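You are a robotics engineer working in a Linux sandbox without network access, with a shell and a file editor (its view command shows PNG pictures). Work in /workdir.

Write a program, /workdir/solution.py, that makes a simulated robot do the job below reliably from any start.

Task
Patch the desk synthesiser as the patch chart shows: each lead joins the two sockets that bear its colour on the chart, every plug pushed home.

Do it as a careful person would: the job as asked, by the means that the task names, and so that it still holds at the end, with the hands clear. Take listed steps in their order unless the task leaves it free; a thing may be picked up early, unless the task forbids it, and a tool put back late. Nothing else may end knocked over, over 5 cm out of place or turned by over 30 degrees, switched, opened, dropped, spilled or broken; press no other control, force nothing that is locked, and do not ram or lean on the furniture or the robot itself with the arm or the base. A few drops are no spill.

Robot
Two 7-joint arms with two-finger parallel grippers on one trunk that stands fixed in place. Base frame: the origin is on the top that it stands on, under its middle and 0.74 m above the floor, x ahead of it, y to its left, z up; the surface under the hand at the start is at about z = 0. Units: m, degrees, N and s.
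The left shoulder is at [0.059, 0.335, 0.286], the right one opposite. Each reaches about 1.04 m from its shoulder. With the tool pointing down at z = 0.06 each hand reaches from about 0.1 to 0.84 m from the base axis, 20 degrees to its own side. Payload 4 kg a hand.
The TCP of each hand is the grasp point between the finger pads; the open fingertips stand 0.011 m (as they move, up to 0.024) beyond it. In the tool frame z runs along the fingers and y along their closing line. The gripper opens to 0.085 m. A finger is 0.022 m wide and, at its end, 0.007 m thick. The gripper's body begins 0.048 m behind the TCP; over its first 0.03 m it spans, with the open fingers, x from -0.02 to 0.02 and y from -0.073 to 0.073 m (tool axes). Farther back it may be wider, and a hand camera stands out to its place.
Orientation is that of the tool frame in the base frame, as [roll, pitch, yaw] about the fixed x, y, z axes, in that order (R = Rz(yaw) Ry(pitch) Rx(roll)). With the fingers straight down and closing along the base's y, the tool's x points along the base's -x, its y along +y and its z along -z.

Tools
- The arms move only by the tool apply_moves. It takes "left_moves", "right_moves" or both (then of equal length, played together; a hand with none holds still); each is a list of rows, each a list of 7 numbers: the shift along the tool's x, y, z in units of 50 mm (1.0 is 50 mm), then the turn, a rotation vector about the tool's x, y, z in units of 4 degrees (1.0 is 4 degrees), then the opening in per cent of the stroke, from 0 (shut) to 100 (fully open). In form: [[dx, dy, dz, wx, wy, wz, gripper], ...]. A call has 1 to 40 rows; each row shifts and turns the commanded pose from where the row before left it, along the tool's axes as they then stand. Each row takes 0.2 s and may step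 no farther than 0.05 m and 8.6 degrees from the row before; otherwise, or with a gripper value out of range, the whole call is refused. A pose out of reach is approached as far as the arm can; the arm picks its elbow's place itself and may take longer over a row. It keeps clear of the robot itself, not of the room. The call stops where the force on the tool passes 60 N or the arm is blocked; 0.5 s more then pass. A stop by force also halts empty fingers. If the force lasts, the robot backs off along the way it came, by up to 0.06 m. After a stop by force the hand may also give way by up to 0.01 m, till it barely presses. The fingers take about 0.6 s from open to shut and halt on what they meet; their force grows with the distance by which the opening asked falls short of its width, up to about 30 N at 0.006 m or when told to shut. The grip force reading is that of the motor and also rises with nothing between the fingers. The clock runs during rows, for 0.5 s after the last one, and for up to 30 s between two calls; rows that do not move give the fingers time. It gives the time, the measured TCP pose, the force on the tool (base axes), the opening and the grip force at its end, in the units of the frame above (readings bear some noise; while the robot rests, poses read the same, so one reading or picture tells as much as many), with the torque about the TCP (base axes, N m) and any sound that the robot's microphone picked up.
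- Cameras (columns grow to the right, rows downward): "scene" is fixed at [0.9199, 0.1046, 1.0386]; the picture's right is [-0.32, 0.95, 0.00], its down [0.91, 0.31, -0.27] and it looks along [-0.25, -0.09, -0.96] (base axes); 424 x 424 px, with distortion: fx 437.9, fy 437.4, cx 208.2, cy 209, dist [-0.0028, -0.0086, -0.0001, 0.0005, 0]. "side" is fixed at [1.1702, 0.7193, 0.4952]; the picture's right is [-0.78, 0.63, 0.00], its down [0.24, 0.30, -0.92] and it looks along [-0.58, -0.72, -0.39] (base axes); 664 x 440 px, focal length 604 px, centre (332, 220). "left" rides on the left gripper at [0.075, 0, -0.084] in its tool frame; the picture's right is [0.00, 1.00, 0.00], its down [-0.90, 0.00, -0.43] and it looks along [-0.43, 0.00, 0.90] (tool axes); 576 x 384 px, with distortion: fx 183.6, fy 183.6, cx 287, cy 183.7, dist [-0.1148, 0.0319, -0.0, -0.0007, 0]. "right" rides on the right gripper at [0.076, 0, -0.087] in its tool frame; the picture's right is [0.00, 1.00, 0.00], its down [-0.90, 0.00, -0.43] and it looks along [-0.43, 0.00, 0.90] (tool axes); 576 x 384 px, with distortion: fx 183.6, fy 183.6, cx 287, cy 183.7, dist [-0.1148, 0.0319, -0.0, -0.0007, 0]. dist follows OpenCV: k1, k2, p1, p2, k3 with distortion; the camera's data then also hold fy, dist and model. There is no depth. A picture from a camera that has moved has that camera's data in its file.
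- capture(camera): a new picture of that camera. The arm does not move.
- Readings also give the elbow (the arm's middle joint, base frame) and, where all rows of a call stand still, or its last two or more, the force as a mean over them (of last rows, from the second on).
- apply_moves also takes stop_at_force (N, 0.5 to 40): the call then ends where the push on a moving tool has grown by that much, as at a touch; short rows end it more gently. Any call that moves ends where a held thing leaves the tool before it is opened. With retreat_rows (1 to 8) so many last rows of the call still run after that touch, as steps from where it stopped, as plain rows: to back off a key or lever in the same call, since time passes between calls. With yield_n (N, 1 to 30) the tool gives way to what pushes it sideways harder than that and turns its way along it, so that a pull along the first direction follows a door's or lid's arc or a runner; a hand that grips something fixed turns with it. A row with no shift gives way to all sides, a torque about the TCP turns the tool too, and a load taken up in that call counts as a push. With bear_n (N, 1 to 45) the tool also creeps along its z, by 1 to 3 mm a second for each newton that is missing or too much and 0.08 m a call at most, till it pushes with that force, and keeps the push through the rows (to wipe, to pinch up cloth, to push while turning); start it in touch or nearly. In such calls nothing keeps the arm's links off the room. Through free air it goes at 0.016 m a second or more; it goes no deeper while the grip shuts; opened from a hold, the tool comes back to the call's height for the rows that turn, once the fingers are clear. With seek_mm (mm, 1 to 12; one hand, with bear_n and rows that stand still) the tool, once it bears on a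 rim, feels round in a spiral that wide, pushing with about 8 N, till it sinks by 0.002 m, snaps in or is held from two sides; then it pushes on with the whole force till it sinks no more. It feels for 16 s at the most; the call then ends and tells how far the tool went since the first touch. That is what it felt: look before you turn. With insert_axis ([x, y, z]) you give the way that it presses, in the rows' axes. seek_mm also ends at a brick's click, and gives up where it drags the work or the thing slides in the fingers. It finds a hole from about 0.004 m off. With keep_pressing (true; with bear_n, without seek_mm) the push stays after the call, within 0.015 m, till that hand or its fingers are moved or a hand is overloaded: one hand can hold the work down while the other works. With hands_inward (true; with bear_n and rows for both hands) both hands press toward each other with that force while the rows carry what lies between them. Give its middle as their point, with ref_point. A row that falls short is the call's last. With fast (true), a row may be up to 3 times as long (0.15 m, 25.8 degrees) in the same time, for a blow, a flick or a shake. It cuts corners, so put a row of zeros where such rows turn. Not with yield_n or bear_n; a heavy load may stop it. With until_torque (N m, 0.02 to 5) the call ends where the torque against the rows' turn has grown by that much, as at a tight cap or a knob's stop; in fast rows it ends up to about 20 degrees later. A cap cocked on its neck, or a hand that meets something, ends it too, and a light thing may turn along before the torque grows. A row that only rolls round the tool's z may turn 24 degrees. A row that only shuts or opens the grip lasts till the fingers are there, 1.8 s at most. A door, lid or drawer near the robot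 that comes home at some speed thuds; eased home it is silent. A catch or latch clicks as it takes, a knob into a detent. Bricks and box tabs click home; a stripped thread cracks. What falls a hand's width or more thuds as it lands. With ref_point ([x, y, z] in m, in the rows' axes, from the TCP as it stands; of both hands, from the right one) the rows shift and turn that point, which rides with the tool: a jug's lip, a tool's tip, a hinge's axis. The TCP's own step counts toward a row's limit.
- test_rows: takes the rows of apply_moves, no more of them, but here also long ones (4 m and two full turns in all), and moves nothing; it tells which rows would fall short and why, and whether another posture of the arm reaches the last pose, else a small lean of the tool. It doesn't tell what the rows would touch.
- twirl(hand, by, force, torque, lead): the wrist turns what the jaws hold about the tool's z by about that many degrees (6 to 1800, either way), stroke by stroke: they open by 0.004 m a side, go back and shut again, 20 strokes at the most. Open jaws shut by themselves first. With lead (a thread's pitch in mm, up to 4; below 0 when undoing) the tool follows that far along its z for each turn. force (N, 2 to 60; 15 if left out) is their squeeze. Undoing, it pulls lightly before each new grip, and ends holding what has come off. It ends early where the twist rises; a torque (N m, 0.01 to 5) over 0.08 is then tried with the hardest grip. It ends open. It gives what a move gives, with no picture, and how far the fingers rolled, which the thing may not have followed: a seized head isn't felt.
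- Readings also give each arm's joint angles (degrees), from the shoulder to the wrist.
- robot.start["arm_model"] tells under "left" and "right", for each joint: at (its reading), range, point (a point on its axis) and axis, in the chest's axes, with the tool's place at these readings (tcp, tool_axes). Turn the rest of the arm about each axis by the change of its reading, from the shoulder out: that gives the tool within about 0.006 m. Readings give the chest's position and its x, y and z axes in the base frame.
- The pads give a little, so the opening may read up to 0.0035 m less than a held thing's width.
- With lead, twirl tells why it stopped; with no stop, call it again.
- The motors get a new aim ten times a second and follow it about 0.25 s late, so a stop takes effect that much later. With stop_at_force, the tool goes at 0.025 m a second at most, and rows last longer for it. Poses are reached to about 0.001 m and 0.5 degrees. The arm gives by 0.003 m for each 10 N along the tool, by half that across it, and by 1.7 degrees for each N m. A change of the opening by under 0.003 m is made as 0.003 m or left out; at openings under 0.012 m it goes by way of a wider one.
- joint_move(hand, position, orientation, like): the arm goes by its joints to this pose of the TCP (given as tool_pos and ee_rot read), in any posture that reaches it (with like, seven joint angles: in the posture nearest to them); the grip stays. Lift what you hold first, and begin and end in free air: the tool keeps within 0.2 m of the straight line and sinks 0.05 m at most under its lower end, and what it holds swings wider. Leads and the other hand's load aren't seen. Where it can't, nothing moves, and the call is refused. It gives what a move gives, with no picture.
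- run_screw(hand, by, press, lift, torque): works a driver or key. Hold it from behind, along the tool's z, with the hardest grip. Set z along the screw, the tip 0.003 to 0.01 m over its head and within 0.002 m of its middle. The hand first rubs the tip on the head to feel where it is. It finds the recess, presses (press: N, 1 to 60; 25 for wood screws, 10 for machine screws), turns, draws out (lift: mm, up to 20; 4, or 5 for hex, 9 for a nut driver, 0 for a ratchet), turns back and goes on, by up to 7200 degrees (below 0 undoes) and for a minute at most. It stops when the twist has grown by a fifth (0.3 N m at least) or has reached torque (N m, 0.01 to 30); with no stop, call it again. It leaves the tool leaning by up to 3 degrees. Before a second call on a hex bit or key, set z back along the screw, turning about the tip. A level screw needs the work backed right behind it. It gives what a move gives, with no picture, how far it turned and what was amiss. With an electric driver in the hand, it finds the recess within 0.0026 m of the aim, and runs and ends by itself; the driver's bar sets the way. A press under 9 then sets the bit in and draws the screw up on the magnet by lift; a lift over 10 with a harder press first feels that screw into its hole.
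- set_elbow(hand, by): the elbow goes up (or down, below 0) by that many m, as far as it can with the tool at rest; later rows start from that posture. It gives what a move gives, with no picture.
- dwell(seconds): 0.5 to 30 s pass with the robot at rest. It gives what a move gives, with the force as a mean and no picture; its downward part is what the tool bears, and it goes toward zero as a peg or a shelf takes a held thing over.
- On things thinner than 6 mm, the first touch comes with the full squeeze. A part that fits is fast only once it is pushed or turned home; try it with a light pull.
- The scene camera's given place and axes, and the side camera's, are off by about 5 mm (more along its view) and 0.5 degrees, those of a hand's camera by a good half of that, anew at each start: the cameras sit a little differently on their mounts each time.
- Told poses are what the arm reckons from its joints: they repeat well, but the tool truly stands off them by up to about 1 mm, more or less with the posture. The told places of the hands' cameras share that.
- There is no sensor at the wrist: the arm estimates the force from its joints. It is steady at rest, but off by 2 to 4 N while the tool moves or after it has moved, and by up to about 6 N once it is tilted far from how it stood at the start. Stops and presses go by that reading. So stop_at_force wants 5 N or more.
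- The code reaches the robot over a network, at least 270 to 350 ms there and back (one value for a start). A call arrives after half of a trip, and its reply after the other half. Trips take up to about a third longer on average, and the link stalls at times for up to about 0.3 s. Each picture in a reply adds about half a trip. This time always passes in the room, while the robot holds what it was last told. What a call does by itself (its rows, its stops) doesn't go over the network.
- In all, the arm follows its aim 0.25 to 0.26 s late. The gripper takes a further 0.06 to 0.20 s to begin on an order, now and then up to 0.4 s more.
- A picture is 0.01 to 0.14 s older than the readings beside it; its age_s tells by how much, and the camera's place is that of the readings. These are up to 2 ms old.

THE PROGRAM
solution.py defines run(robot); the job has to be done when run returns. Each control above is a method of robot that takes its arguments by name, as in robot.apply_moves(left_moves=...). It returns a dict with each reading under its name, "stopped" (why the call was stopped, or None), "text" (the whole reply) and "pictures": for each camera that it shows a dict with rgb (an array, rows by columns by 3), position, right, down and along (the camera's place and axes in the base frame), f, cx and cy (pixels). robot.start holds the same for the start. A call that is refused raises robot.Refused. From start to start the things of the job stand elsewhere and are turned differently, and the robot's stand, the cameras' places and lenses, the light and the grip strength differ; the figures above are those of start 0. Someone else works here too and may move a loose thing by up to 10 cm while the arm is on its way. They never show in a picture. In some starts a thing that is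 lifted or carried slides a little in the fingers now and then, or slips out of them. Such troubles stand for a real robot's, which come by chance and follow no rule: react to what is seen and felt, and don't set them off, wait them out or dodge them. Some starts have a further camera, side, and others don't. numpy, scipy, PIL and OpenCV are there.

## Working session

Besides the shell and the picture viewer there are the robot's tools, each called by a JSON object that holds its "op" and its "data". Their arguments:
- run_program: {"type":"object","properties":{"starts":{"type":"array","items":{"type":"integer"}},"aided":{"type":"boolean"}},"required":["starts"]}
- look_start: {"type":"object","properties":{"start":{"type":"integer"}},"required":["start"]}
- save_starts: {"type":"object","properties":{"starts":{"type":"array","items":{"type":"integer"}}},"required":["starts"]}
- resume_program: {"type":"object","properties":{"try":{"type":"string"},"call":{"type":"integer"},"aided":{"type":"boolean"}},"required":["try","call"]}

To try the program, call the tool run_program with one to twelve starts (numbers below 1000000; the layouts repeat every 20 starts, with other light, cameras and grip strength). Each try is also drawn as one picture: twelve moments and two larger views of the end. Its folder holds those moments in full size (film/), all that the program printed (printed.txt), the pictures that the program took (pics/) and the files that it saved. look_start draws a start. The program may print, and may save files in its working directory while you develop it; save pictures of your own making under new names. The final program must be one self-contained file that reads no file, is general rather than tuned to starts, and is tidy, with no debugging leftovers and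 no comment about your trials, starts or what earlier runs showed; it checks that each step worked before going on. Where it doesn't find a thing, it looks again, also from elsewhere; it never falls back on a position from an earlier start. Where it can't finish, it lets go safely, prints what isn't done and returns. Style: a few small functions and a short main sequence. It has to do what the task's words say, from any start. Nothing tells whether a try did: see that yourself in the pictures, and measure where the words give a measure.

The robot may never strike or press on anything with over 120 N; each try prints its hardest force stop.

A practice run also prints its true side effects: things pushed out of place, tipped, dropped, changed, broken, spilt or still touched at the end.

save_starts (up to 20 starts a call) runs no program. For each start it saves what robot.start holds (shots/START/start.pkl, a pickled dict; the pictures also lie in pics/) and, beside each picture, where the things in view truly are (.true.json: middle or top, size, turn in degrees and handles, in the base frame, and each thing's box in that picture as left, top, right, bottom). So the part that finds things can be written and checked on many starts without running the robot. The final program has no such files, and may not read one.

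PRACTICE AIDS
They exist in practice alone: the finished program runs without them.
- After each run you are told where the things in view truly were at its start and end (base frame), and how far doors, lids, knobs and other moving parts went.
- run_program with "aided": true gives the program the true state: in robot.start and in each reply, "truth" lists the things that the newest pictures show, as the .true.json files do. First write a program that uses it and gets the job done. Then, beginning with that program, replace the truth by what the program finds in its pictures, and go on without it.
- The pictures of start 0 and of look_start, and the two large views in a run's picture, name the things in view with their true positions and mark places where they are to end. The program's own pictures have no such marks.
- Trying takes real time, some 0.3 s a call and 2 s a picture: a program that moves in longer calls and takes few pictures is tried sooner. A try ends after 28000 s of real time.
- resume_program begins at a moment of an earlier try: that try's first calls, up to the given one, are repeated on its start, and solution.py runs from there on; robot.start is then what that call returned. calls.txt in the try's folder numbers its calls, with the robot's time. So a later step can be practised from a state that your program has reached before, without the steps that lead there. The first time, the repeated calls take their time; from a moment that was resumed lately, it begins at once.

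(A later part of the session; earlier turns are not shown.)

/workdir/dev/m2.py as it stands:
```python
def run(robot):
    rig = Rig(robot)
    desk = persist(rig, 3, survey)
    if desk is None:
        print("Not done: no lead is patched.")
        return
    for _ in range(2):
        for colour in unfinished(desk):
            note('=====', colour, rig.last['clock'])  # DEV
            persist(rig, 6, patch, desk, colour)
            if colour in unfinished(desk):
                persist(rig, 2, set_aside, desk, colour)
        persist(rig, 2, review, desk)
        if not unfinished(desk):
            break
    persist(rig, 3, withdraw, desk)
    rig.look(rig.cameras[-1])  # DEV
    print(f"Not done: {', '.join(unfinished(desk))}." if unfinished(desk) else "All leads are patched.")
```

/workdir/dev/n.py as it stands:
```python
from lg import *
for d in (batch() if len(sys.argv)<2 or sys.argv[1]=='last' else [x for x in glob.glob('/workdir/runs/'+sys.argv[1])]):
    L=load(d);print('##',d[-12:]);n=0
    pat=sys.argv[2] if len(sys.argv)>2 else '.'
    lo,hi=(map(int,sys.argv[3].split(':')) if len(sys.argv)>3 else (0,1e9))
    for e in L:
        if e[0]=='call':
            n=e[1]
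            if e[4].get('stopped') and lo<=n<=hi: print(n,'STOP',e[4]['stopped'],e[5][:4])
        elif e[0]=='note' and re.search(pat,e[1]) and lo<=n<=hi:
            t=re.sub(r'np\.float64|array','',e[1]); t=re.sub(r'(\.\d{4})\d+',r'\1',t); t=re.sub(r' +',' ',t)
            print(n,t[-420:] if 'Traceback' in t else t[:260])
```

View /workdir/view/a.png

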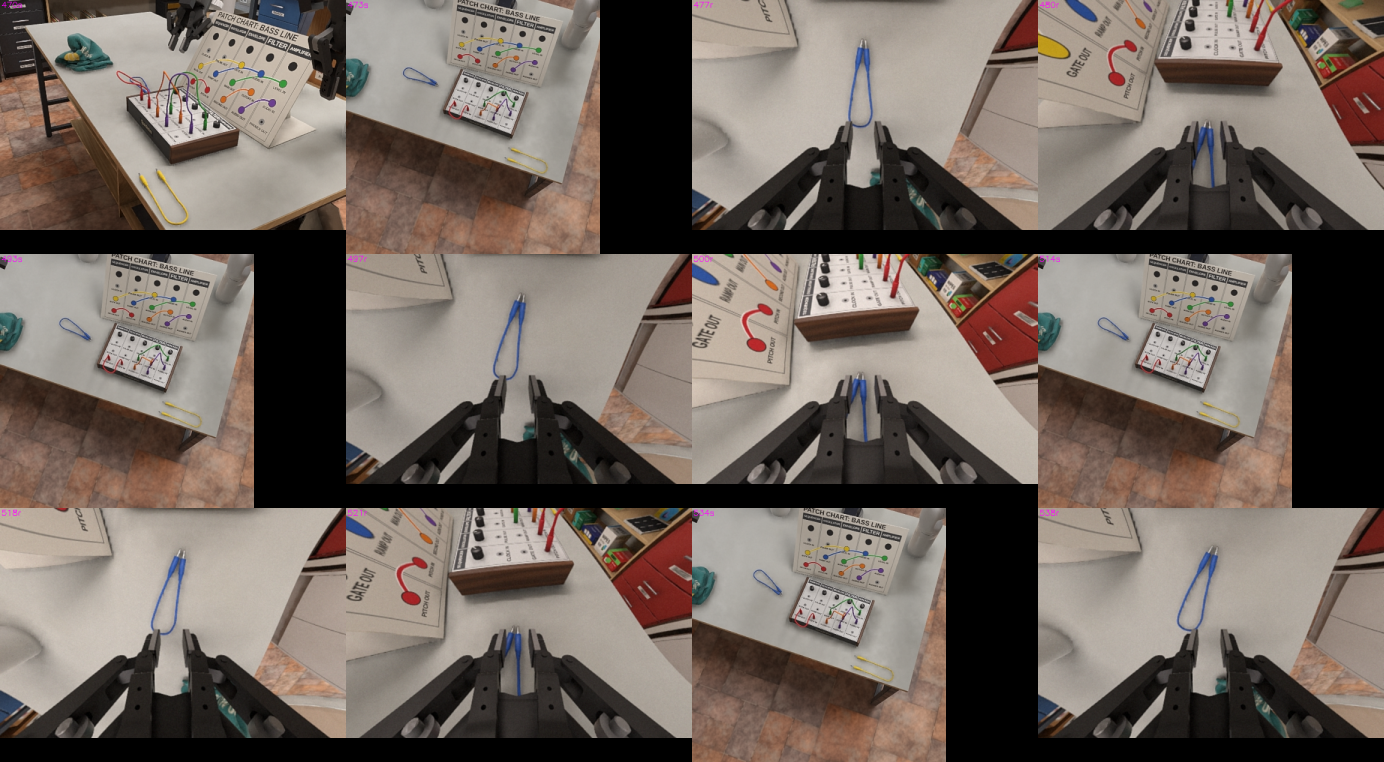

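```bash
cd /workdir; python3 dev/n.py 028_start41 'TROUBLE|=====|best|pinch|hold|spot|take|dangl' 0:420 | sed 's/the commanded pose.*//' | cut -c1-150
```

```text
## /028_start41
48 ===== purple 90.6
53 best 0.0229 2
56 pinch purple left [0.5676, 0.2646, 0.005] [0.0023, -1.0, -0.0002] [20] 40 0.001
63 spot left 1.3377 (8, 3)
70 dangling 0.9178 [0.006, 0.015, -0.024]
70 take right [0.5173, 0.3416, 0.1408] [-0.0459, 0.0879, -0.9951] [21, 24]
73 take right [0.5175, 0.3418, 0.1395] [-0.0217, 0.1066, -0.9941] [24, 24, 22]
84 hold right 0.8 [13, 11] [-13.6, 43.7, 44.0] [-11.2, 43.4, 48.0]
88 hold left -1.0 [12, 19] [-19.3, 42.4, 39.9] [-15.1, 42.6, 54.7]
88 TROUBLE patch the plug sits badly in the left hand 157.1
88 spot right 0.8429 (8, 3)
100 dangling 0.8818 [-0.009, 0.027, 0.003]
100 take left [0.5159, -0.1692, 0.1625] [0.0027, 0.2117, -0.9773] [15, 17]
103 take left [0.5159, -0.1688, 0.1626] [-0.0023, 0.246, -0.9693] [15, 16, 21]
110 STOP stopped in row 14 (left hand): the held thing left the tool; 
110 TROUBLE patch the plug slipped in the left hand 194.8
111 spot right 0.8429 (8, 3)
121 dangling 0.872 [-0.021, 0.021, -0.012]
121 take left [0.5021, -0.1744, 0.1486] [-0.0001, 0.1625, -0.9867] [16, 15]
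124 take left [0.5036, -0.1751, 0.1498] [0.0677, 0.191, -0.9793] [11, 14, 22]
135 hold right 0.8 [11, 9] [-11.2, 43.4, 48.0] [-8.2, 44.1, 53.7]
139 hold left 0.8 [15, 0] [-13.6, 43.7, 44.0] [-13.9, 43.4, 43.8]
143 hold left 0.8 [14, 4] [-13.6, 43.7, 44.0] [-11.9, 43.5, 45.5]
143 TROUBLE patch the plug sits badly in the left hand 254.3
143 spot right 0.7302 (8, 3)
155 dangling 0.8565 [-0.015, 0.012, -0.006]
155 take left [0.507, -0.1775, 0.1604] [0.1535, -0.0286, -0.9877] [14, 14]
158 take left [0.5077, -0.1795, 0.1579] [0.1899, -0.1214, -0.9743] [17, 20, 24]
167 STOP stopped in row 9 (right hand): the held thing left the tool; 
167 TROUBLE patch the plug slipped in the right hand 301.2
168 spot left 1.319 (8, 3)
179 dangling 0.9172 [-0.009, -0.009, -0.009]
179 take right [0.5029, 0.318, 0.1508] [0.1215, -0.592, -0.7967] [24, 21]
182 take right [0.5025, 0.3179, 0.1519] [0.0878, -0.66, -0.7462] [22, 22, 24]
183 TROUBLE patch no way for the hands is clear 337.6
187 spot left 1.3982 (9, 3)
196 dangling 0.898 [-0.009, -0.003, -0.012]
196 take right [0.5019, 0.2817, 0.1499] [0.0871, -0.6216, -0.7785] [24, 21]
199 take right [0.5021, 0.2822, 0.1502] [0.0993, -0.6152, -0.7821] [23, 21, 23]
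211 hold right -0.7 [13, 10] [-13.6, 43.7, 44.0] [-11.2, 42.0, 46.9]
215 hold left 0.0 [15, 4] [-13.6, 43.7, 44.0] [-11.8, 42.7, 45.9]
219 hold left 0.0 [15, 3] [-13.6, 43.7, 44.0] [-9.6, 42.9, 48.8]
219 TROUBLE patch the plug sits badly in the left hand 403.8
219 spot left 1.319 (8, 3)
233 ===== red 448.9
240 best 0.1206 2
243 pinch red right [0.4791, -0.1428, 0.005] [-0.0866, 0.9962, -0.0002] [23] 40 0.0003
250 spot right 1.0274 (8, 3)
257 dangling 0.8566 [-0.003, -0.021, -0.009]
257 take left [0.5192, -0.2119, 0.1553] [-0.0784, -0.1906, -0.9785] [24, 15]
260 take left [0.5195, -0.2109, 0.1551] [-0.0558, -0.1287, -0.9901] [20, 17, 16]
271 hold right 1.3 [12, 17] [-19.2, 42.5, 39.9] [-19.5, 44.0, 39.7]
275 hold left 0.3 [12, 11] [-13.6, 43.7, 44.0] [-13.1, 44.0, 47.7]
331 ===== orange 612.7
338 best 0.1735 2
341 pinch orange right [0.6532, -0.1493, 0.005] [-0.3059, 0.9521, -0.0001] [24] 40 0.0003
348 spot right 1.0533 (8, 3)
355 dangling 0.8614 [0.0, 0.012, -0.006]
355 take left [0.5219, -0.1815, 0.1552] [-0.091, 0.06, -0.994] [19, 21]
358 take left [0.5227, -0.1821, 0.154] [-0.0499, 0.0498, -0.9975] [18, 23, 22]
365 STOP stopped in row 16 (left hand): the held thing left the tool; 
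365 TROUBLE patch the plug slipped in the left hand 681.7
366 spot right 1.0533 (8, 3)
376 dangling 0.8843 [-0.018, 0.009, -0.018]
376 take left [0.5045, -0.183, 0.1485] [0.0324, -0.1203, -0.9922] [21, 23]
379 take left [0.5046, -0.1826, 0.1484] [0.0369, -0.1275, -0.9911] [19, 21, 23]
390 hold right 1.5 [12, 14] [-19.3, 41.9, 39.8] [-17.5, 42.2, 42.1]
394 hold left 0.3 [16, 10] [-13.6, 43.7, 44.0] [-12.1, 43.8, 46.7]
```

```bash
cd /workdir; wc -l src/*.py dev/m2.py; cat src/a_head.py src/e_rig.py
```

```text
  130 src/a_head.py
   82 src/b_survey.py
   67 src/c_sockets.py
  141 src/d_plugs.py
  187 src/e_rig.py
  226 src/f_desk.py
  129 src/g_pick.py
  129 src/h_hand.py
  239 src/i_insert.py
  114 src/j_job.py
   20 dev/m2.py
 1464 total
"""Patch the desk synthesiser as its patch chart shows.

Each lead is lifted by one plug so that the other dangles. The hands take the
dangling plugs in turn, tip down, and then push them home one after the other.
Lengths are in metres. A plug's pose is (centre, unit vector toward its tip).
"""
import contextlib
import copy
import itertools

import cv2
import numpy as np
from scipy.ndimage import gaussian_filter, maximum_filter
from scipy.optimize import least_squares, minimize
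from scipy.spatial.distance import cdist
from scipy.spatial.transform import Rotation

UP = np.array([0.0, 0.0, 1.0])
SIDE = {"left": 1, "right": -1}
OTHER = {"left": "right", "right": "left"}
HUES = {"red": 0, "orange": 25, "yellow": 49, "green": 129, "blue": 222, "purple": 275}

# The synthesiser's own frame: x toward its front, origin under the middle socket.
PANEL, NUT = 0.052, 0.0025
PLACES = [(row, column) for row in range(3) for column in range(5)]
SOCKETS = np.array([[0.041 * (r - 1), 0.0546 * (c - 2), PANEL] for r, c in PLACES])
KNOBS = np.array([[-0.078, 0.0546 * (c - 2), PANEL + 0.008] for c in range(5)])
CHART_SLANT = np.radians(60)


class Trouble(Exception):
    """A step did not work out."""


class Shortfall(Trouble):
    """A hand did not get where it was sent."""


# ---------------------------------------------------------------- geometry

def unit(v):
    return np.asarray(v, float) / np.linalg.norm(v)


def turn(rotation_vector):
    return Rotation.from_rotvec(rotation_vector).as_matrix()


def heading(angle):
    return np.array([np.cos(angle), np.sin(angle), 0.0])


def frame(z, x):
    """Axes, as columns, with z as given and x as near to the given one as can be."""
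    z = unit(z)
    x = unit(x - z * np.dot(x, z))
    return np.stack([x, np.cross(z, x), z], axis=1)


def to_base(stand, points):
    """From the frame of a thing that stands at (x, y, z, yaw) to the base frame."""
    return np.asarray(points) @ turn(UP * stand[3]).T + stand[:3]


def from_base(stand, points):
    return (np.asarray(points) - stand[:3]) @ turn(UP * stand[3])


def lattice(xs, ys, zs):
    return np.stack(np.meshgrid(xs, ys, zs, indexing="ij"), axis=-1).reshape(-1, 3)


# ---------------------------------------------------------------- pictures

class View:
    """A white-balanced picture with the place and lens of its camera."""

    def __init__(self, camera, picture):
        self.camera = camera
        self.place = np.array(picture["position"], float)
        self.axes = frame(picture["along"], np.array(picture["right"], float))
        self.focal = np.array([picture["f"], picture.get("fy") or picture["f"]])
        self.centre = np.array([picture["cx"], picture["cy"]])
        self.dist = np.zeros(5) if picture.get("dist") is None else picture["dist"]
        rgb = picture["rgb"].astype(np.float32)
        top, low = rgb.max(axis=2), rgb.min(axis=2)
        pale = (top - low < 0.3 * top) & (top < 250)
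        white = np.median(rgb[pale & (low >= np.percentile(low[pale], 60))], axis=0)
        self.rgb = rgb / white
        self.grey = self.rgb.min(axis=2)

    def shifted(self, error):
        """The same picture from a camera shifted and turned along its own axes."""
        view = copy.copy(self)
        view.place = self.place + self.axes @ error[:3]
        view.axes = self.axes @ turn(error[3:6])
        return view

    def within(self, stand):
        """The same picture with its camera's place given in the frame of a thing."""
        view = copy.copy(self)
        view.place, view.axes = from_base(stand, self.place), turn(-UP * stand[3]) @ self.axes
        return view

    def project(self, points):
        local = (points - self.place) @ self.axes
        depth = np.maximum(local[..., 2], 1e-3)
        x, y = local[..., 0] / depth, local[..., 1] / depth
        k1, k2, p1, p2, k3 = self.dist
        r2 = np.minimum(x * x + y * y, 5.0)
        gain = 1 + r2 * (k1 + r2 * (k2 + r2 * k3))
        bent = np.stack([x * gain + 2 * p1 * x * y + p2 * (r2 + 2 * x * x),
                         y * gain + 2 * p2 * x * y + p1 * (r2 + 2 * y * y)], axis=-1)
        return np.where((r2 < 5.0)[..., None], bent * self.focal + self.centre, -1e3)

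    def sample(self, image, points, outside=np.nan):
        """The image's values where these points are seen."""
        pixels = self.project(points).astype(np.float32).reshape(-1, 2)
        count = len(pixels)
        pixels = np.resize(pixels, (count // 512 + 1, 512, 2))
        values = cv2.remap(image, pixels, None, cv2.INTER_LINEAR, borderValue=(outside,) * 4)
        return values.reshape(-1, *image.shape[2:])[:count].reshape(points.shape[:-1] + image.shape[2:])


def hue_gap(rgb, colour):
    """Degrees of hue between each pixel and a lead's colour."""
    hue = cv2.cvtColor(rgb, cv2.COLOR_RGB2HSV)[..., 0]
    return np.abs((hue - HUES[colour] + 180) % 360 - 180)


# ---------------------------------------------------------------- arms

USUAL_JOINTS = [-40, 25, -30, 82, 12, 78, 105]


def leaning(azimuth, lean):
    """Tool axes with the camera toward the azimuth and the wrist leaning that way by lean."""
    return frame(-np.cos(lean) * UP - np.sin(lean) * heading(azimuth), heading(azimuth))


def backward(hand, swing):
    """The azimuth back toward the robot, swung by so many degrees to the hand's own side."""
    return np.pi - SIDE[hand] * np.radians(swing)


def drawn_back(pose, way):
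    return pose[0] - way * pose[1][:, 2], pose[1]


def tilt_and_roll(hand, axes):
    """Tool axes as a tilt from straight down and the camera's azimuth, counted the way the wrist can turn."""
    tilt = Rotation.align_vectors([axes[:, 2]], [-UP])[0].as_rotvec()
    x, y, _ = axes[:, 0] @ turn(tilt)
    return np.r_[tilt, SIDE[hand] * ((SIDE[hand] * np.arctan2(y, x) - 1.4) % (2 * np.pi) + 1.4)]


def between(hand, start, goal, parts):
    """Poses at these parts of the way from one pose to another."""
    first, last = tilt_and_roll(hand, start[1]), tilt_and_roll(hand, goal[1])
    angles = first + np.outer(parts, last - first)
    return [(start[0] + part * (goal[0] - start[0]), turn(angle[:3]) @ leaning(angle[3], 0))
            for part, angle in zip(parts, angles)]


def hand_balls(half_gap):
    """The hand's outline as balls (x, y, z, radius) in the tool frame."""
    pair = [(x, half_gap + 0.004, z, 0.005) for x in (-0.006, 0.006) for z in (0.019, 0.006)]
    pair += [(0, half_gap + 0.009, -0.012, 0.012), (0, half_gap / 2 + 0.028, -0.036, 0.018),
             (0, 0.048, -0.062, 0.021), (0.055, 0.028, -0.157, 0.022)]
    middle = [(0.078, 0, -0.09, 0.025), (0.045, 0, -0.115, 0.025), (-0.04, 0, -0.09, 0.028)]
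    middle += [(0, 0, z, 0.045) for z in np.arange(-0.095, -0.33, -0.04)]
    return np.array(pair + [(x, -y, z, r) for x, y, z, r in pair] + middle)


def arm_strain(hand, shoulder, pose):
    """How awkward a pose is for the arm (0 is easy, over 1 is not to be tried), and its links as balls."""
    upper, fore = 0.421, 0.314
    wrist = pose[0] - 0.31 * pose[1][:, 2]
    span = np.linalg.norm(wrist - shoulder)
    top, _, line = frame(wrist - shoulder, UP).T
    along = np.clip((upper ** 2 - fore ** 2 + span ** 2) / (2 * span), -upper, upper)
    wound, choices = 350 - np.degrees(SIDE[hand] * tilt_and_roll(hand, pose[1])[3]), []
    for swivel in np.radians([15, 25, 35, 45, 60]):
        out = np.cos(swivel) * top + SIDE[hand] * np.sin(swivel) * np.cross(top, line)
        elbow = shoulder + along * line + np.sqrt(upper ** 2 - along ** 2) * out
        forearm = frame(wrist - elbow, -out)
        bend, back = pose[1][:, 2] @ forearm, -forearm[:, 2] @ pose[1]
        twist = np.degrees(np.arctan2(SIDE[hand] * bend[1], bend[0]))
        roll = wound - twist + 180 - (np.degrees(np.arctan2(SIDE[hand] * back[1], back[0])) + wound - twist) % 360
        excess = np.array([(abs(twist) - 125) / 45, (roll - 130) / 40, (-roll - 20) / 60,
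                           (np.degrees(np.arccos(bend[2])) - 95) / 20, (swivel - 0.3) / 0.9,
                           (span - 0.66) / 0.055, (0.36 - span) / 0.08,
                           (0.1 - (elbow - shoulder) @ unit(line * [1, 1, 0])) / 0.1])
        choices.append((np.sum(np.maximum(excess, 0) ** 2), elbow))
    strain, elbow = min(choices, key=lambda choice: choice[0])
    links = np.vstack([np.linspace(shoulder, elbow, 8), np.linspace(elbow, wrist, 7)])
    return strain, np.c_[links, np.full(len(links), 0.05)]


class Rig:
    """The robot's hands and cameras, moved by poses (position, axes) in the base frame."""

    def __init__(self, robot):
        self.robot, self.last = robot, robot.start
        self.cameras = [name for name in ("scene", "side") if name in robot.start["pictures"]]
        self.opening = {hand: 100 for hand in SIDE}
        self.held = {hand: None for hand in SIDE}
        self.slipped, self.snapped = set(), False
        self.bent = {hand: np.zeros(3) for hand in SIDE}  # how far each hand is held back from its aim
        self.goals, self.unlucky = {}, []  # the last goal of each hand, and those that led to trouble
        self.first = {hand: (View(hand, robot.start["pictures"][hand]), self.pose(hand)) for hand in SIDE}
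        self.mount = {hand: np.zeros(6) for hand in SIDE}
        self.shoulder = {hand: np.add(robot.start["arm_model"][hand]["point"][1], robot.start["chest position"])
                         for hand in SIDE}

    def pose(self, hand):
        return (np.array(self.last[hand + "_tool_pos"]),
                Rotation.from_euler("xyz", self.last[hand + "_ee_rot"], degrees=True).as_matrix())

    def width(self, hand):
        return self.last[hand + "_gripper_width"]

    def force(self, hand):
        return np.array(self.last[hand + "_contact_force"])

    def look(self, camera):
        view = View(camera, self.robot.capture(camera=camera)["pictures"][camera])
        return view.shifted(self.mount[camera]) if camera in SIDE else view

    def tool_in(self, view):
        """The pose of the tool that carries a view's camera, in the frame of that view."""
        first, (position, axes) = self.first[view.camera]
        first = first.shifted(self.mount[view.camera])
        change = view.axes @ first.axes.T
        return view.place + change @ (position - first.place), change @ axes

    def take_in(self, reply):
        """Keep a reply's readings, and notice fingers that have closed on the cable or on nothing."""
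        self.last = reply
        self.snapped |= "snap" in reply["text"]
        lost = [hand for hand in SIDE
                if self.held[hand] and self.width(hand) < (0.001 if hand in self.slipped else 0.0075)]
        for hand in lost:
            self.slipped.add(hand)
            if self.width(hand) < 0.001:
                self.held[hand] = None
        if lost:
            raise Trouble(f"the plug slipped in the {' and '.join(lost)} hand")
        if reply["stopped"]:
            self.bent = {hand: np.zeros(3) for hand in SIDE}
            raise Trouble(f"a move was stopped: {reply['stopped']}")

    def play(self, rows):
        self.take_in(self.robot.apply_moves(**{hand + "_moves": rows[hand] for hand in rows}))

    def wait(self, seconds):
        self.take_in(self.robot.dwell(seconds=seconds))

    def grip(self, hand, opening):
        self.opening[hand], self.held[hand] = opening, None
        self.slipped.discard(hand)
        self.play({hand: [[0, 0, 0, 0, 0, 0, opening]]})

    def nudge(self, hand, shifts):
        """Shift the commanded position row by row, whatever the hand bears on."""
        position, axes = self.pose(hand)
        self.play({hand: [[*step, 0, 0, 0, self.opening[hand]] for step in (np.array(shifts) @ axes / 0.05).tolist()]})
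        self.bent[hand] += position + np.sum(shifts, axis=0) - self.pose(hand)[0]

    def relax(self, hand):
        self.nudge(hand, [-self.bent[hand] / 2] * 2)

    def unwind(self, hand, pose):
        """Go to a pose in free air by the joints, into the arm's usual posture."""
        angles = Rotation.from_matrix(pose[1]).as_euler("xyz", degrees=True)
        self.take_in(self.robot.joint_move(hand=hand, position=pose[0].tolist(), orientation=angles.tolist(),
                                           like=USUAL_JOINTS))

    def lift(self, hand, height):
        """Lift a hand slowly to a height. Gives the pull that stopped it on the way, if one did."""
        (position, axes), before = self.pose(hand), self.force(hand)
        poses = [(np.r_[position[:2], z], axes) for z in np.linspace(position[2], height, 21)]
        reply = self.robot.apply_moves(**{hand + "_moves": self.rows(hand, poses)}, stop_at_force=5)
        held_back = "as much as was asked" in str(reply["stopped"])
        self.take_in({**reply, "stopped": None} if held_back else reply)
        return self.force(hand) - before if held_back else None

    def rows(self, hand, poses):
        return [[*((b[0] - a[0]) @ a[1] / 0.05).tolist(),
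                 *(Rotation.from_matrix(a[1].T @ b[1]).as_rotvec(degrees=True) / 4).tolist(),
                 self.opening[hand]] for a, b in zip(poses, poses[1:])]

    def reaches(self, route):
        """Whether the arms can go, from the posture that they have, through these goals one after the other."""
        paths = {hand: [self.pose(hand)] for hand in route[0]}
        for goals, hand in itertools.product(route, paths):
            paths[hand] += between(hand, paths[hand][-1], goals[hand], np.arange(1, 13) / 12)
        reply = self.robot.test_rows(**{hand + "_moves": self.rows(hand, paths[hand]) for hand in paths})
        return "fall short" not in reply["text"]

    def move(self, goals, speed=0.2):
        """Take hands straight to their goals, starting and ending gently."""
        count, starts = 2, {hand: (self.pose(hand)[0] + self.bent[hand], self.pose(hand)[1]) for hand in goals}
        self.goals.update(goals)
        for hand, (position, axes) in goals.items():
            change = tilt_and_roll(hand, axes) - tilt_and_roll(hand, starts[hand][1])
            angle = np.degrees(np.linalg.norm(change[:3]) + abs(change[3]))
            count = max(count, np.linalg.norm(position - starts[hand][0]) / min(speed, 0.245) / 0.2, angle / 8.4)
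            self.bent[hand] = np.zeros(3)
        parts = (1 - np.cos(np.linspace(0, np.pi, int(np.ceil(count * np.pi / 2)) + 1))) / 2
        rows = {hand: self.rows(hand, between(hand, starts[hand], goals[hand], parts)) for hand in goals}
        for first in range(0, len(parts) - 1, 40):
            self.play({hand: rows[hand][first:first + 40] for hand in rows})
        if any(np.linalg.norm(self.pose(hand)[0] - goals[hand][0]) > 0.012 for hand in goals):
            raise Shortfall("a hand did not get where it was sent")
```

```bash
cd /workdir; cat src/f_desk.py src/g_pick.py
```

```text
# ---------------------------------------------------------------- keeping clear

# The leads that are in stand as arches; a hand at this height passes over them.
OVER_ARCHES = 0.27


def box_gap(points, low, high):
    return np.linalg.norm(np.maximum(np.maximum(low - points, points - high), 0), axis=-1)


def crowding(gaps, radii):
    """A penalty that passes 1 where balls come within a few millimetres of something."""
    return np.sum(2 * np.maximum(1 - (gaps - radii) / np.minimum(0.7 * radii, 0.02), 0) ** 2)


class Desk:
    """What is known of the job: where the synthesiser and the chart stand, and what is plugged in."""

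    def __init__(self, synth, chart):
        self.synth, self.chart = synth, chart
        self.stands = {}  # the synthesiser's stand as each arm reckons it
        self.patches, self.seated, self.doubtful = {}, set(), set()

    def colour_in(self, index):
        """The colour of the plug that is seated in a socket, or None."""
        return next((colour for colour, pair in self.patches.items() if index in self.seated & set(pair)), None)

    def gaps(self, points):
        """Distance from each point to the table, the synthesiser, the plugs in it and the chart."""
        local, board = from_base(self.synth, points), from_base(self.chart, points)
        gaps = [points[:, 2] + 0.006, box_gap(local, [-0.12, -0.15, 0], [0.075, 0.15, PANEL])]
        gaps += [box_gap(local, knob - 0.008, knob + 0.008) for knob in KNOBS]
        gaps += [box_gap(local, SOCKETS[k] - 0.005, SOCKETS[k] + [0.005, 0.005, 0.05]) for k in self.seated]
        face = board @ [np.sin(CHART_SLANT), 0, np.cos(CHART_SLANT)]
        gaps += [box_gap(np.c_[board, face], [-0.18, -0.215, 0, -1], [0.005, 0.215, 0.265, 0.003])]
        return np.min(gaps, axis=0)

    def under(self, points):
        """The height of the table or the panel at these places."""
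        return PANEL * (box_gap(from_base(self.synth, points)[..., :2], [-0.12, -0.15], [0.075, 0.15]) == 0)

    def hides(self, view, point):
        """Whether the chart or the synthesiser stands between the camera and the point."""
        return (self.gaps(np.linspace(point + 0.01 * UP, view.place, 200)) == 0).sum() > 1


def azimuth(desk, hand, swing):
    """The way a hand leans over the panel: toward its back, and by swing to the hand's own side."""
    return desk.synth[3] + backward(hand, swing)


def body(rig, hand, pose, opening=None):
    """Strain and balls of a hand and its arm at a pose."""
    strain, links = arm_strain(hand, rig.shoulder[hand], pose)
    balls = hand_balls(max(0.005, 0.000425 * (rig.opening[hand] if opening is None else opening)))
    return strain, np.vstack([np.c_[balls[:, :3] @ pose[1].T + pose[0], balls[:, 3]], links])


def cost(rig, desk, goals, opening=None):
    """Strain, crowding and past trouble with these hands at their goals and any other where it is."""
    poses = {hand: goals.get(hand) or rig.pose(hand) for hand in SIDE}
    bodies = {hand: body(rig, hand, poses[hand], opening if hand in goals else None) for hand in SIDE}
    left, right = (position - np.outer(np.linspace(0, 0.3, 16), axes[:, 2]) for position, axes in poses.values())
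    total = (max(0.11 - cdist(left, right).min(), 0) / 0.015) ** 2
    for hand in goals:
        (strain, balls), others = bodies[hand], bodies[OTHER[hand]][1]
        gaps = (cdist(balls[:, :3], others[:, :3]) - others[:, 3]).min(axis=1) - 0.015
        total += strain + crowding(np.minimum(gaps, desk.gaps(balls[:, :3])), balls[:, 3])
    return total + 0.6 * sum(hand in goals and np.linalg.norm(goals[hand][0] - position) < 0.04
                             and np.allclose(goals[hand][1], axes, atol=0.15) for hand, (position, axes) in rig.unlucky)


def easiest(rig, desk, routes, opening=None):
    """The index of the best route, a list of goals for the hands, that is clear and in reach. Earlier ones are preferred."""
    costs = [max([0.2] + [cost(rig, desk, goals, opening) for goals in route]) + 0.4 * k / len(routes)
             for k, route in enumerate(routes)]
    for k in np.argsort(costs)[:25]:
        note("formation", round(costs[k], 2), int(k), len(routes))  # DEV
        if costs[k] < 4 and rig.reaches(routes[k]):
            return k
    raise Shortfall("no way for the hands is clear")


def take_up(rig, desk, routes, speed=0.2):
    """Go to the first goals of the easiest route."""
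    rig.move(routes[easiest(rig, desk, routes)][0], speed)


def visit(rig, desk, hand, poses, floor=0.0):
    """Go to the easiest of these poses."""
    travel(rig, desk, hand, poses[easiest(rig, desk, [[{hand: pose}] for pose in poses])], floor)


def travel(rig, desk, hand, goal, floor=0.0, speed=0.25):
    """Go to a pose straight, or by way of the lowest level above floor that is clear."""
    start, routes = rig.pose(hand), []
    for level in [floor] + [z for z in (0.16, 0.24, 0.34) if z > floor]:
        stops = [(p + UP * max(level - p[2], 0), axes) for p, axes in (start, goal)]
        worst = max(cost(rig, desk, {hand: pose}) for pose in between(hand, *stops, np.linspace(0.1, 0.9, 9)))
        routes.append((max(worst, 0.8) + level, stops))
    for stop in min(routes, key=lambda route: route[0])[1] + [goal]:
        here = rig.pose(hand)
        if np.linalg.norm(stop[0] - here[0]) > 0.006 or not np.allclose(stop[1], here[1], atol=0.03):
            rig.move({hand: stop}, speed)


def rest_pose(hand):
    return np.array([0.48, 0.5 * SIDE[hand], 0.32]), leaning(np.pi + 1.5 * SIDE[hand], 0)


def settle_arm(rig, hand):
    """Bring an arm whose hand is high in free air to rest in its usual posture."""
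    if np.abs(np.subtract(rig.last[hand + "_joint angles"], USUAL_JOINTS)).max() > 45:
        rig.unwind(hand, rest_pose(hand))


def park(rig, desk, hand):
    if np.linalg.norm(rig.pose(hand)[0] - rest_pose(hand)[0]) > 0.01:
        try:
            travel(rig, desk, hand, rest_pose(hand), floor=OVER_ARCHES)
        except Shortfall:
            rig.unwind(hand, rest_pose(hand))
        settle_arm(rig, hand)


# ---------------------------------------------------------------- survey

def vantage_views(rig):
    """Pictures of the whole desk: from the fixed cameras, then from each hand held high."""
    for camera in rig.cameras:
        yield rig.look(camera)
    for x, hand in itertools.product((0.5, 0.58), SIDE):
        rig.move({hand: (np.array([x, 0.1 * SIDE[hand], 0.34]), leaning(np.pi + 1.3 * SIDE[hand], -0.15))})
        view = rig.look(hand)
        rig.move({hand: rest_pose(hand)})
        yield view


def find_desk(rig):
    """Find the synthesiser and the chart, and read the chart."""
    synth = chart = patches = None
    for view in vantage_views(rig):
        if synth is None:
            likeness, stand = find_thing(view, SYNTH_PATTERN)
            synth = stand if likeness > 0.75 else None
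        if patches is None:
            likeness, chart = find_thing(view, CHART_PATTERN)
            patches = read_chart(view, chart) if likeness > 0.75 else None
        if synth is not None and patches:
            desk = Desk(synth, chart)
            desk.patches = patches
            return desk
    raise Trouble("the synthesiser or its chart can't be made out")


def calibrate(rig, desk, hand):
    """Look at the sockets from several sides to learn how the hand's camera sits."""
    side, views = SIDE[hand], []
    for x, y, z, swing, lean in ((0.0, 0.11, 0.17, -75, -10), (0.0, 0.06, 0.15, -45, 5), (0.04, 0.07, 0.15, -10, 5),
                                 (0.02, 0.05, 0.16, 10, 25), (0.02, -0.02, 0.13, 25, 35)):
        visit(rig, desk, hand, [(to_base(desk.synth, [x, side * y, z]),
                                 leaning(azimuth(desk, hand, swing + extra), np.radians(lean)))
                                for extra in (0, -15, 15, -30, 30)])
        rig.wait(0.5)
        views.append(rig.look(hand))
    rig.mount[hand], desk.stands[hand] = fit_mount(views, desk.synth)
    desk.synth = np.mean(list(desk.stands.values()), axis=0)
    note("mount", hand, rig.mount[hand], desk.stands[hand])  # DEV
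    park(rig, desk, hand)


def search_synth(desk, views):
    """The shift and turn of the synthesiser that best explain the bare sockets and seated plugs in these views."""
    step, spare, half = 0.002, 50, 120
    span = np.arange(-half, half + 1) * step
    maps = {colour: 0 for colour in map(desk.colour_in, range(len(SOCKETS)))}
    for view, colour in itertools.product(views, maps):
        if colour:
            barrel = view.sample(tint(view, colour), lattice(span, span, PANEL + np.array([0.008, 0.016, 0.024])), 0)
            maps[colour] += barrel.reshape(len(span), len(span), -1).min(axis=2)
        else:
            likeness = maximum_filter(match_nut(view, PANEL * UP, half * step, step / 4), 7)[::4, ::4]
            maps[colour] += np.clip(4 * (likeness - 0.5), 0, 1)
    found = []
    for yaw in np.radians(np.arange(-36, 36.5, 1)):
        corners = np.rint(SOCKETS @ turn(UP * yaw).T / step).astype(int) + half - spare
        score = sum(maps[desk.colour_in(k)][i:i + 2 * spare + 1, j:j + 2 * spare + 1]
                    for k, (i, j, _) in enumerate(corners))
        i, j = np.unravel_index(score.argmax(), score.shape)
        found.append((score[i, j], (i - spare) * step, (j - spare) * step, yaw))
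    _, x, y, yaw = max(found)
    note("search", max(found))  # DEV
    return np.r_[turn(UP * desk.synth[3]) @ [x, y, 0], yaw]


def follow_synth(desk, views):
    """Check that the sockets are where they were, and find them anew if the synthesiser has been moved."""
    def placed(change):
        return [view.within(desk.stands[view.camera] + change) for view in views]

    def count(change):
        return sum(len(spot_sockets(view, 0.002)[0]) for view in placed(change))
    in_place = count(0)
    if in_place < 3 * len(views):
        change = search_synth(desk, placed(0))
        for reach in (0.006, 0.002):
            spotted = [spot_sockets(view, reach) for view in placed(change)]
            change += solve(lambda x: np.concatenate(list(map(socket_misfit, placed(change + x), spotted))),
                            [0.003, 0.003, 1e-5, 0.02])
        note("follow", in_place, count(change), change)  # DEV
        if count(change) >= max(in_place + 2, 3):
            desk.synth = desk.synth + change
            desk.stands = {hand: stand + change for hand, stand in desk.stands.items()}


def survey(rig):
    rig.move({hand: (rig.pose(hand)[0] * [1, 1, 0] + 0.35 * UP, rig.pose(hand)[1]) for hand in SIDE})
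    for hand in SIDE:
        settle_arm(rig, hand)
    rig.move({hand: rest_pose(hand) for hand in SIDE})
    desk = find_desk(rig)
    for hand in SIDE:
        calibrate(rig, desk, hand)
    return desk


# ---------------------------------------------------------------- picking a lead up

LEVEL_DIRECTIONS = np.array([heading(angle) for angle in np.radians(np.arange(0, 360, 10))])


def lying_plugs(view, desk, colour, middle, reach, least):
    """Plugs of this colour that lie on the table or the panel within reach of middle."""
    span = np.arange(-reach, reach, 0.002)
    centres = lattice(span + middle[0], span + middle[1], [BARREL])
    centres[:, 2] += desk.under(centres)
    return [plug for score, plug in search_plugs([view], colour, centres, LEVEL_DIRECTIONS)
            if score > least and not desk.hides(view, plug[0])]


def hands_for(desk, point):
    """Both hands, the one on the point's side of the synthesiser first."""
    return sorted(SIDE, key=lambda hand: -SIDE[hand] * from_base(desk.synth, point)[1])


def look_down(rig, desk, point):
    """A picture from straight above a point, or None if neither hand gets there."""
    for hand in hands_for(desk, point):
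        park(rig, desk, OTHER[hand])
        poses = []
        for swing, lean, height in itertools.product((-90, -60, -120, -30, 0), (0, 0.25), (0.2, 0.27)):
            axes = leaning(azimuth(desk, hand, swing), lean)
            poses.append((point + height * UP - axes @ [0.075, 0, -0.085], axes))
        with contextlib.suppress(Shortfall):
            visit(rig, desk, hand, poses, floor=0.15)
            return rig.look(hand)
    return None


def likely_places(rig, desk, colour):
    """Places to look for a lead: where the fixed cameras show its colour, then all round the synthesiser."""
    for camera in rig.cameras:
        yield from (plug[0] for plug in lying_plugs(rig.look(camera), desk, colour, desk.synth, 0.5, 0.5)[:3])
    for y, x in itertools.product((-0.25, 0.25, -0.1, 0.1, -0.42), (0.06, -0.1)):
        yield to_base(desk.synth, [x, y, 0])


def clutter(view, plug):
    """The share of the fingers' way beside a lying plug that other cables take up."""
    across = np.cross(UP, plug[1])
    strip = np.r_[-0.02:-0.007:0.001, 0.008:0.021:0.001]
    rgb = view.sample(view.rgb, plug[0] + lattice(np.arange(-0.014, 0.01, 0.002), strip, [0]) @ [plug[1], across, UP], 0)
    return np.mean(np.ptp(rgb, axis=1) > 0.35 * rgb.max(axis=1) + 0.02)


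def hold_for(lean, depth, level):
    """A plug's pose in the tool frame, at this many degrees to the fingers.

    Its axis runs depth inside a corner of the pads, and that corner lies at level along the plug.
    """
    axis = np.array([np.sin(np.radians(lean)), 0, np.cos(np.radians(lean))])
    inward = np.cross([0, np.sign(lean), 0], axis)
    return np.array([-0.011 * np.sign(lean), 0, 0.024]) + depth * inward - level * axis, axis


def pinch_pose(plug, lean):
    """The tool pose that pinches a lying plug, its fingertips just touching what the plug lies on."""
    centre, axis = hold_for(lean, BARREL, np.interp(abs(lean), [40, 90], [-0.006, -0.013]))
    axes = frame(plug[1], -UP) @ frame(axis, UP).T
    return plug[0] - axes @ centre, axes


def best_pinch(rig, desk, view, plugs):
    """The easiest way to pinch one of the plugs: (hand, plug, lean). At 40 degrees it can go straight in."""
    options, leans = [], ((40, 0), (65, 1), (90, 1), (-90, 1.2), (-65, 1.4))
    for hand, plug, (lean, dislike) in itertools.product(SIDE, plugs, leans):
        effort = cost(rig, desk, {hand: pinch_pose(plug, lean), OTHER[hand]: rest_pose(OTHER[hand])}, 30)
        options.append((effort + dislike + 20 * clutter(view, plug) + 1.2 * (hand != view.camera), hand, plug, lean))
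    note("best", min(o[0] for o in options), len(plugs))  # DEV
    return min(options, key=lambda option: option[0])[1:]


def close_on_plug(rig, hand, hold):
    """Shut the fingers. Tells if they got a plug's barrel; if not, they open again."""
    opening = rig.opening[hand]
    rig.grip(hand, 0)
    if 0.008 < rig.width(hand) < 0.0115:
        rig.held[hand] = hold
    else:
        rig.grip(hand, opening)
    return bool(rig.held[hand])


def pinch(rig, desk, colour, hand, plug, lean):
    """Close in on a lying plug, check that it is still there, and grip it."""
    position, axes = pinch_pose(plug, lean)
    rig.opening[hand] = 30
    park(rig, desk, OTHER[hand])
    travel(rig, desk, hand, (position + 0.035 * UP, axes), floor=0.1)
    view = rig.look(hand)
    plug, agree = fit_plug([view], colour, plug, UP, [0.003, 0.0002, 0.003, 0.15, 0.01],
                           [(rig.tool_in(view), rig.width(hand))])
    note("pinch", colour, hand, plug[0], plug[1], agree, lean, barrel_end(view, colour, plug))  # DEV
    if min(agree) < 10:
        raise Trouble("the plug is no longer where it lay")
    position, axes = pinch_pose(plug, lean)
    rig.move({hand: (position + 0.008 * UP, axes)})
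    rig.move({hand: (position, axes)}, 0.02)
    rig.wait(0.5)
    position, axes = rig.pose(hand)
    if not close_on_plug(rig, hand, ((plug[0] - position) @ axes * [1, 0, 1], unit(plug[1] @ axes * [1, 0, 1]))):
        raise Trouble("the plug was not gripped")
    rig.move({hand: (position + 0.04 * UP, axes)}, 0.08)
    rig.move({hand: (position + 0.28 * UP, axes)}, 0.15)
    carry(rig, desk, hand, (np.array([0.5, position[1], 0.37]), leaning(backward(hand, -30), 0)))


def carry(rig, desk, hand, goal):
    """Carry a dangling lead, high enough to clear the synthesiser if that is on the way."""
    crossing = desk.under(np.linspace(rig.pose(hand)[0], goal[0], 20)).any()
    travel(rig, desk, hand, goal, floor=0.46 if crossing else 0.3, speed=0.15)


def pick_up(rig, desk, colour):
    """Find a lead and lift it by one plug."""
    for hand in SIDE:
        park(rig, desk, hand)
    for place in likely_places(rig, desk, colour):
        view = look_down(rig, desk, place)
        plugs = view and lying_plugs(view, desk, colour, place, 0.16, 0.65)[:2]
        if plugs:
            return pinch(rig, desk, colour, *best_pinch(rig, desk, view, plugs))
    raise Trouble("the lead can't be found")
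```

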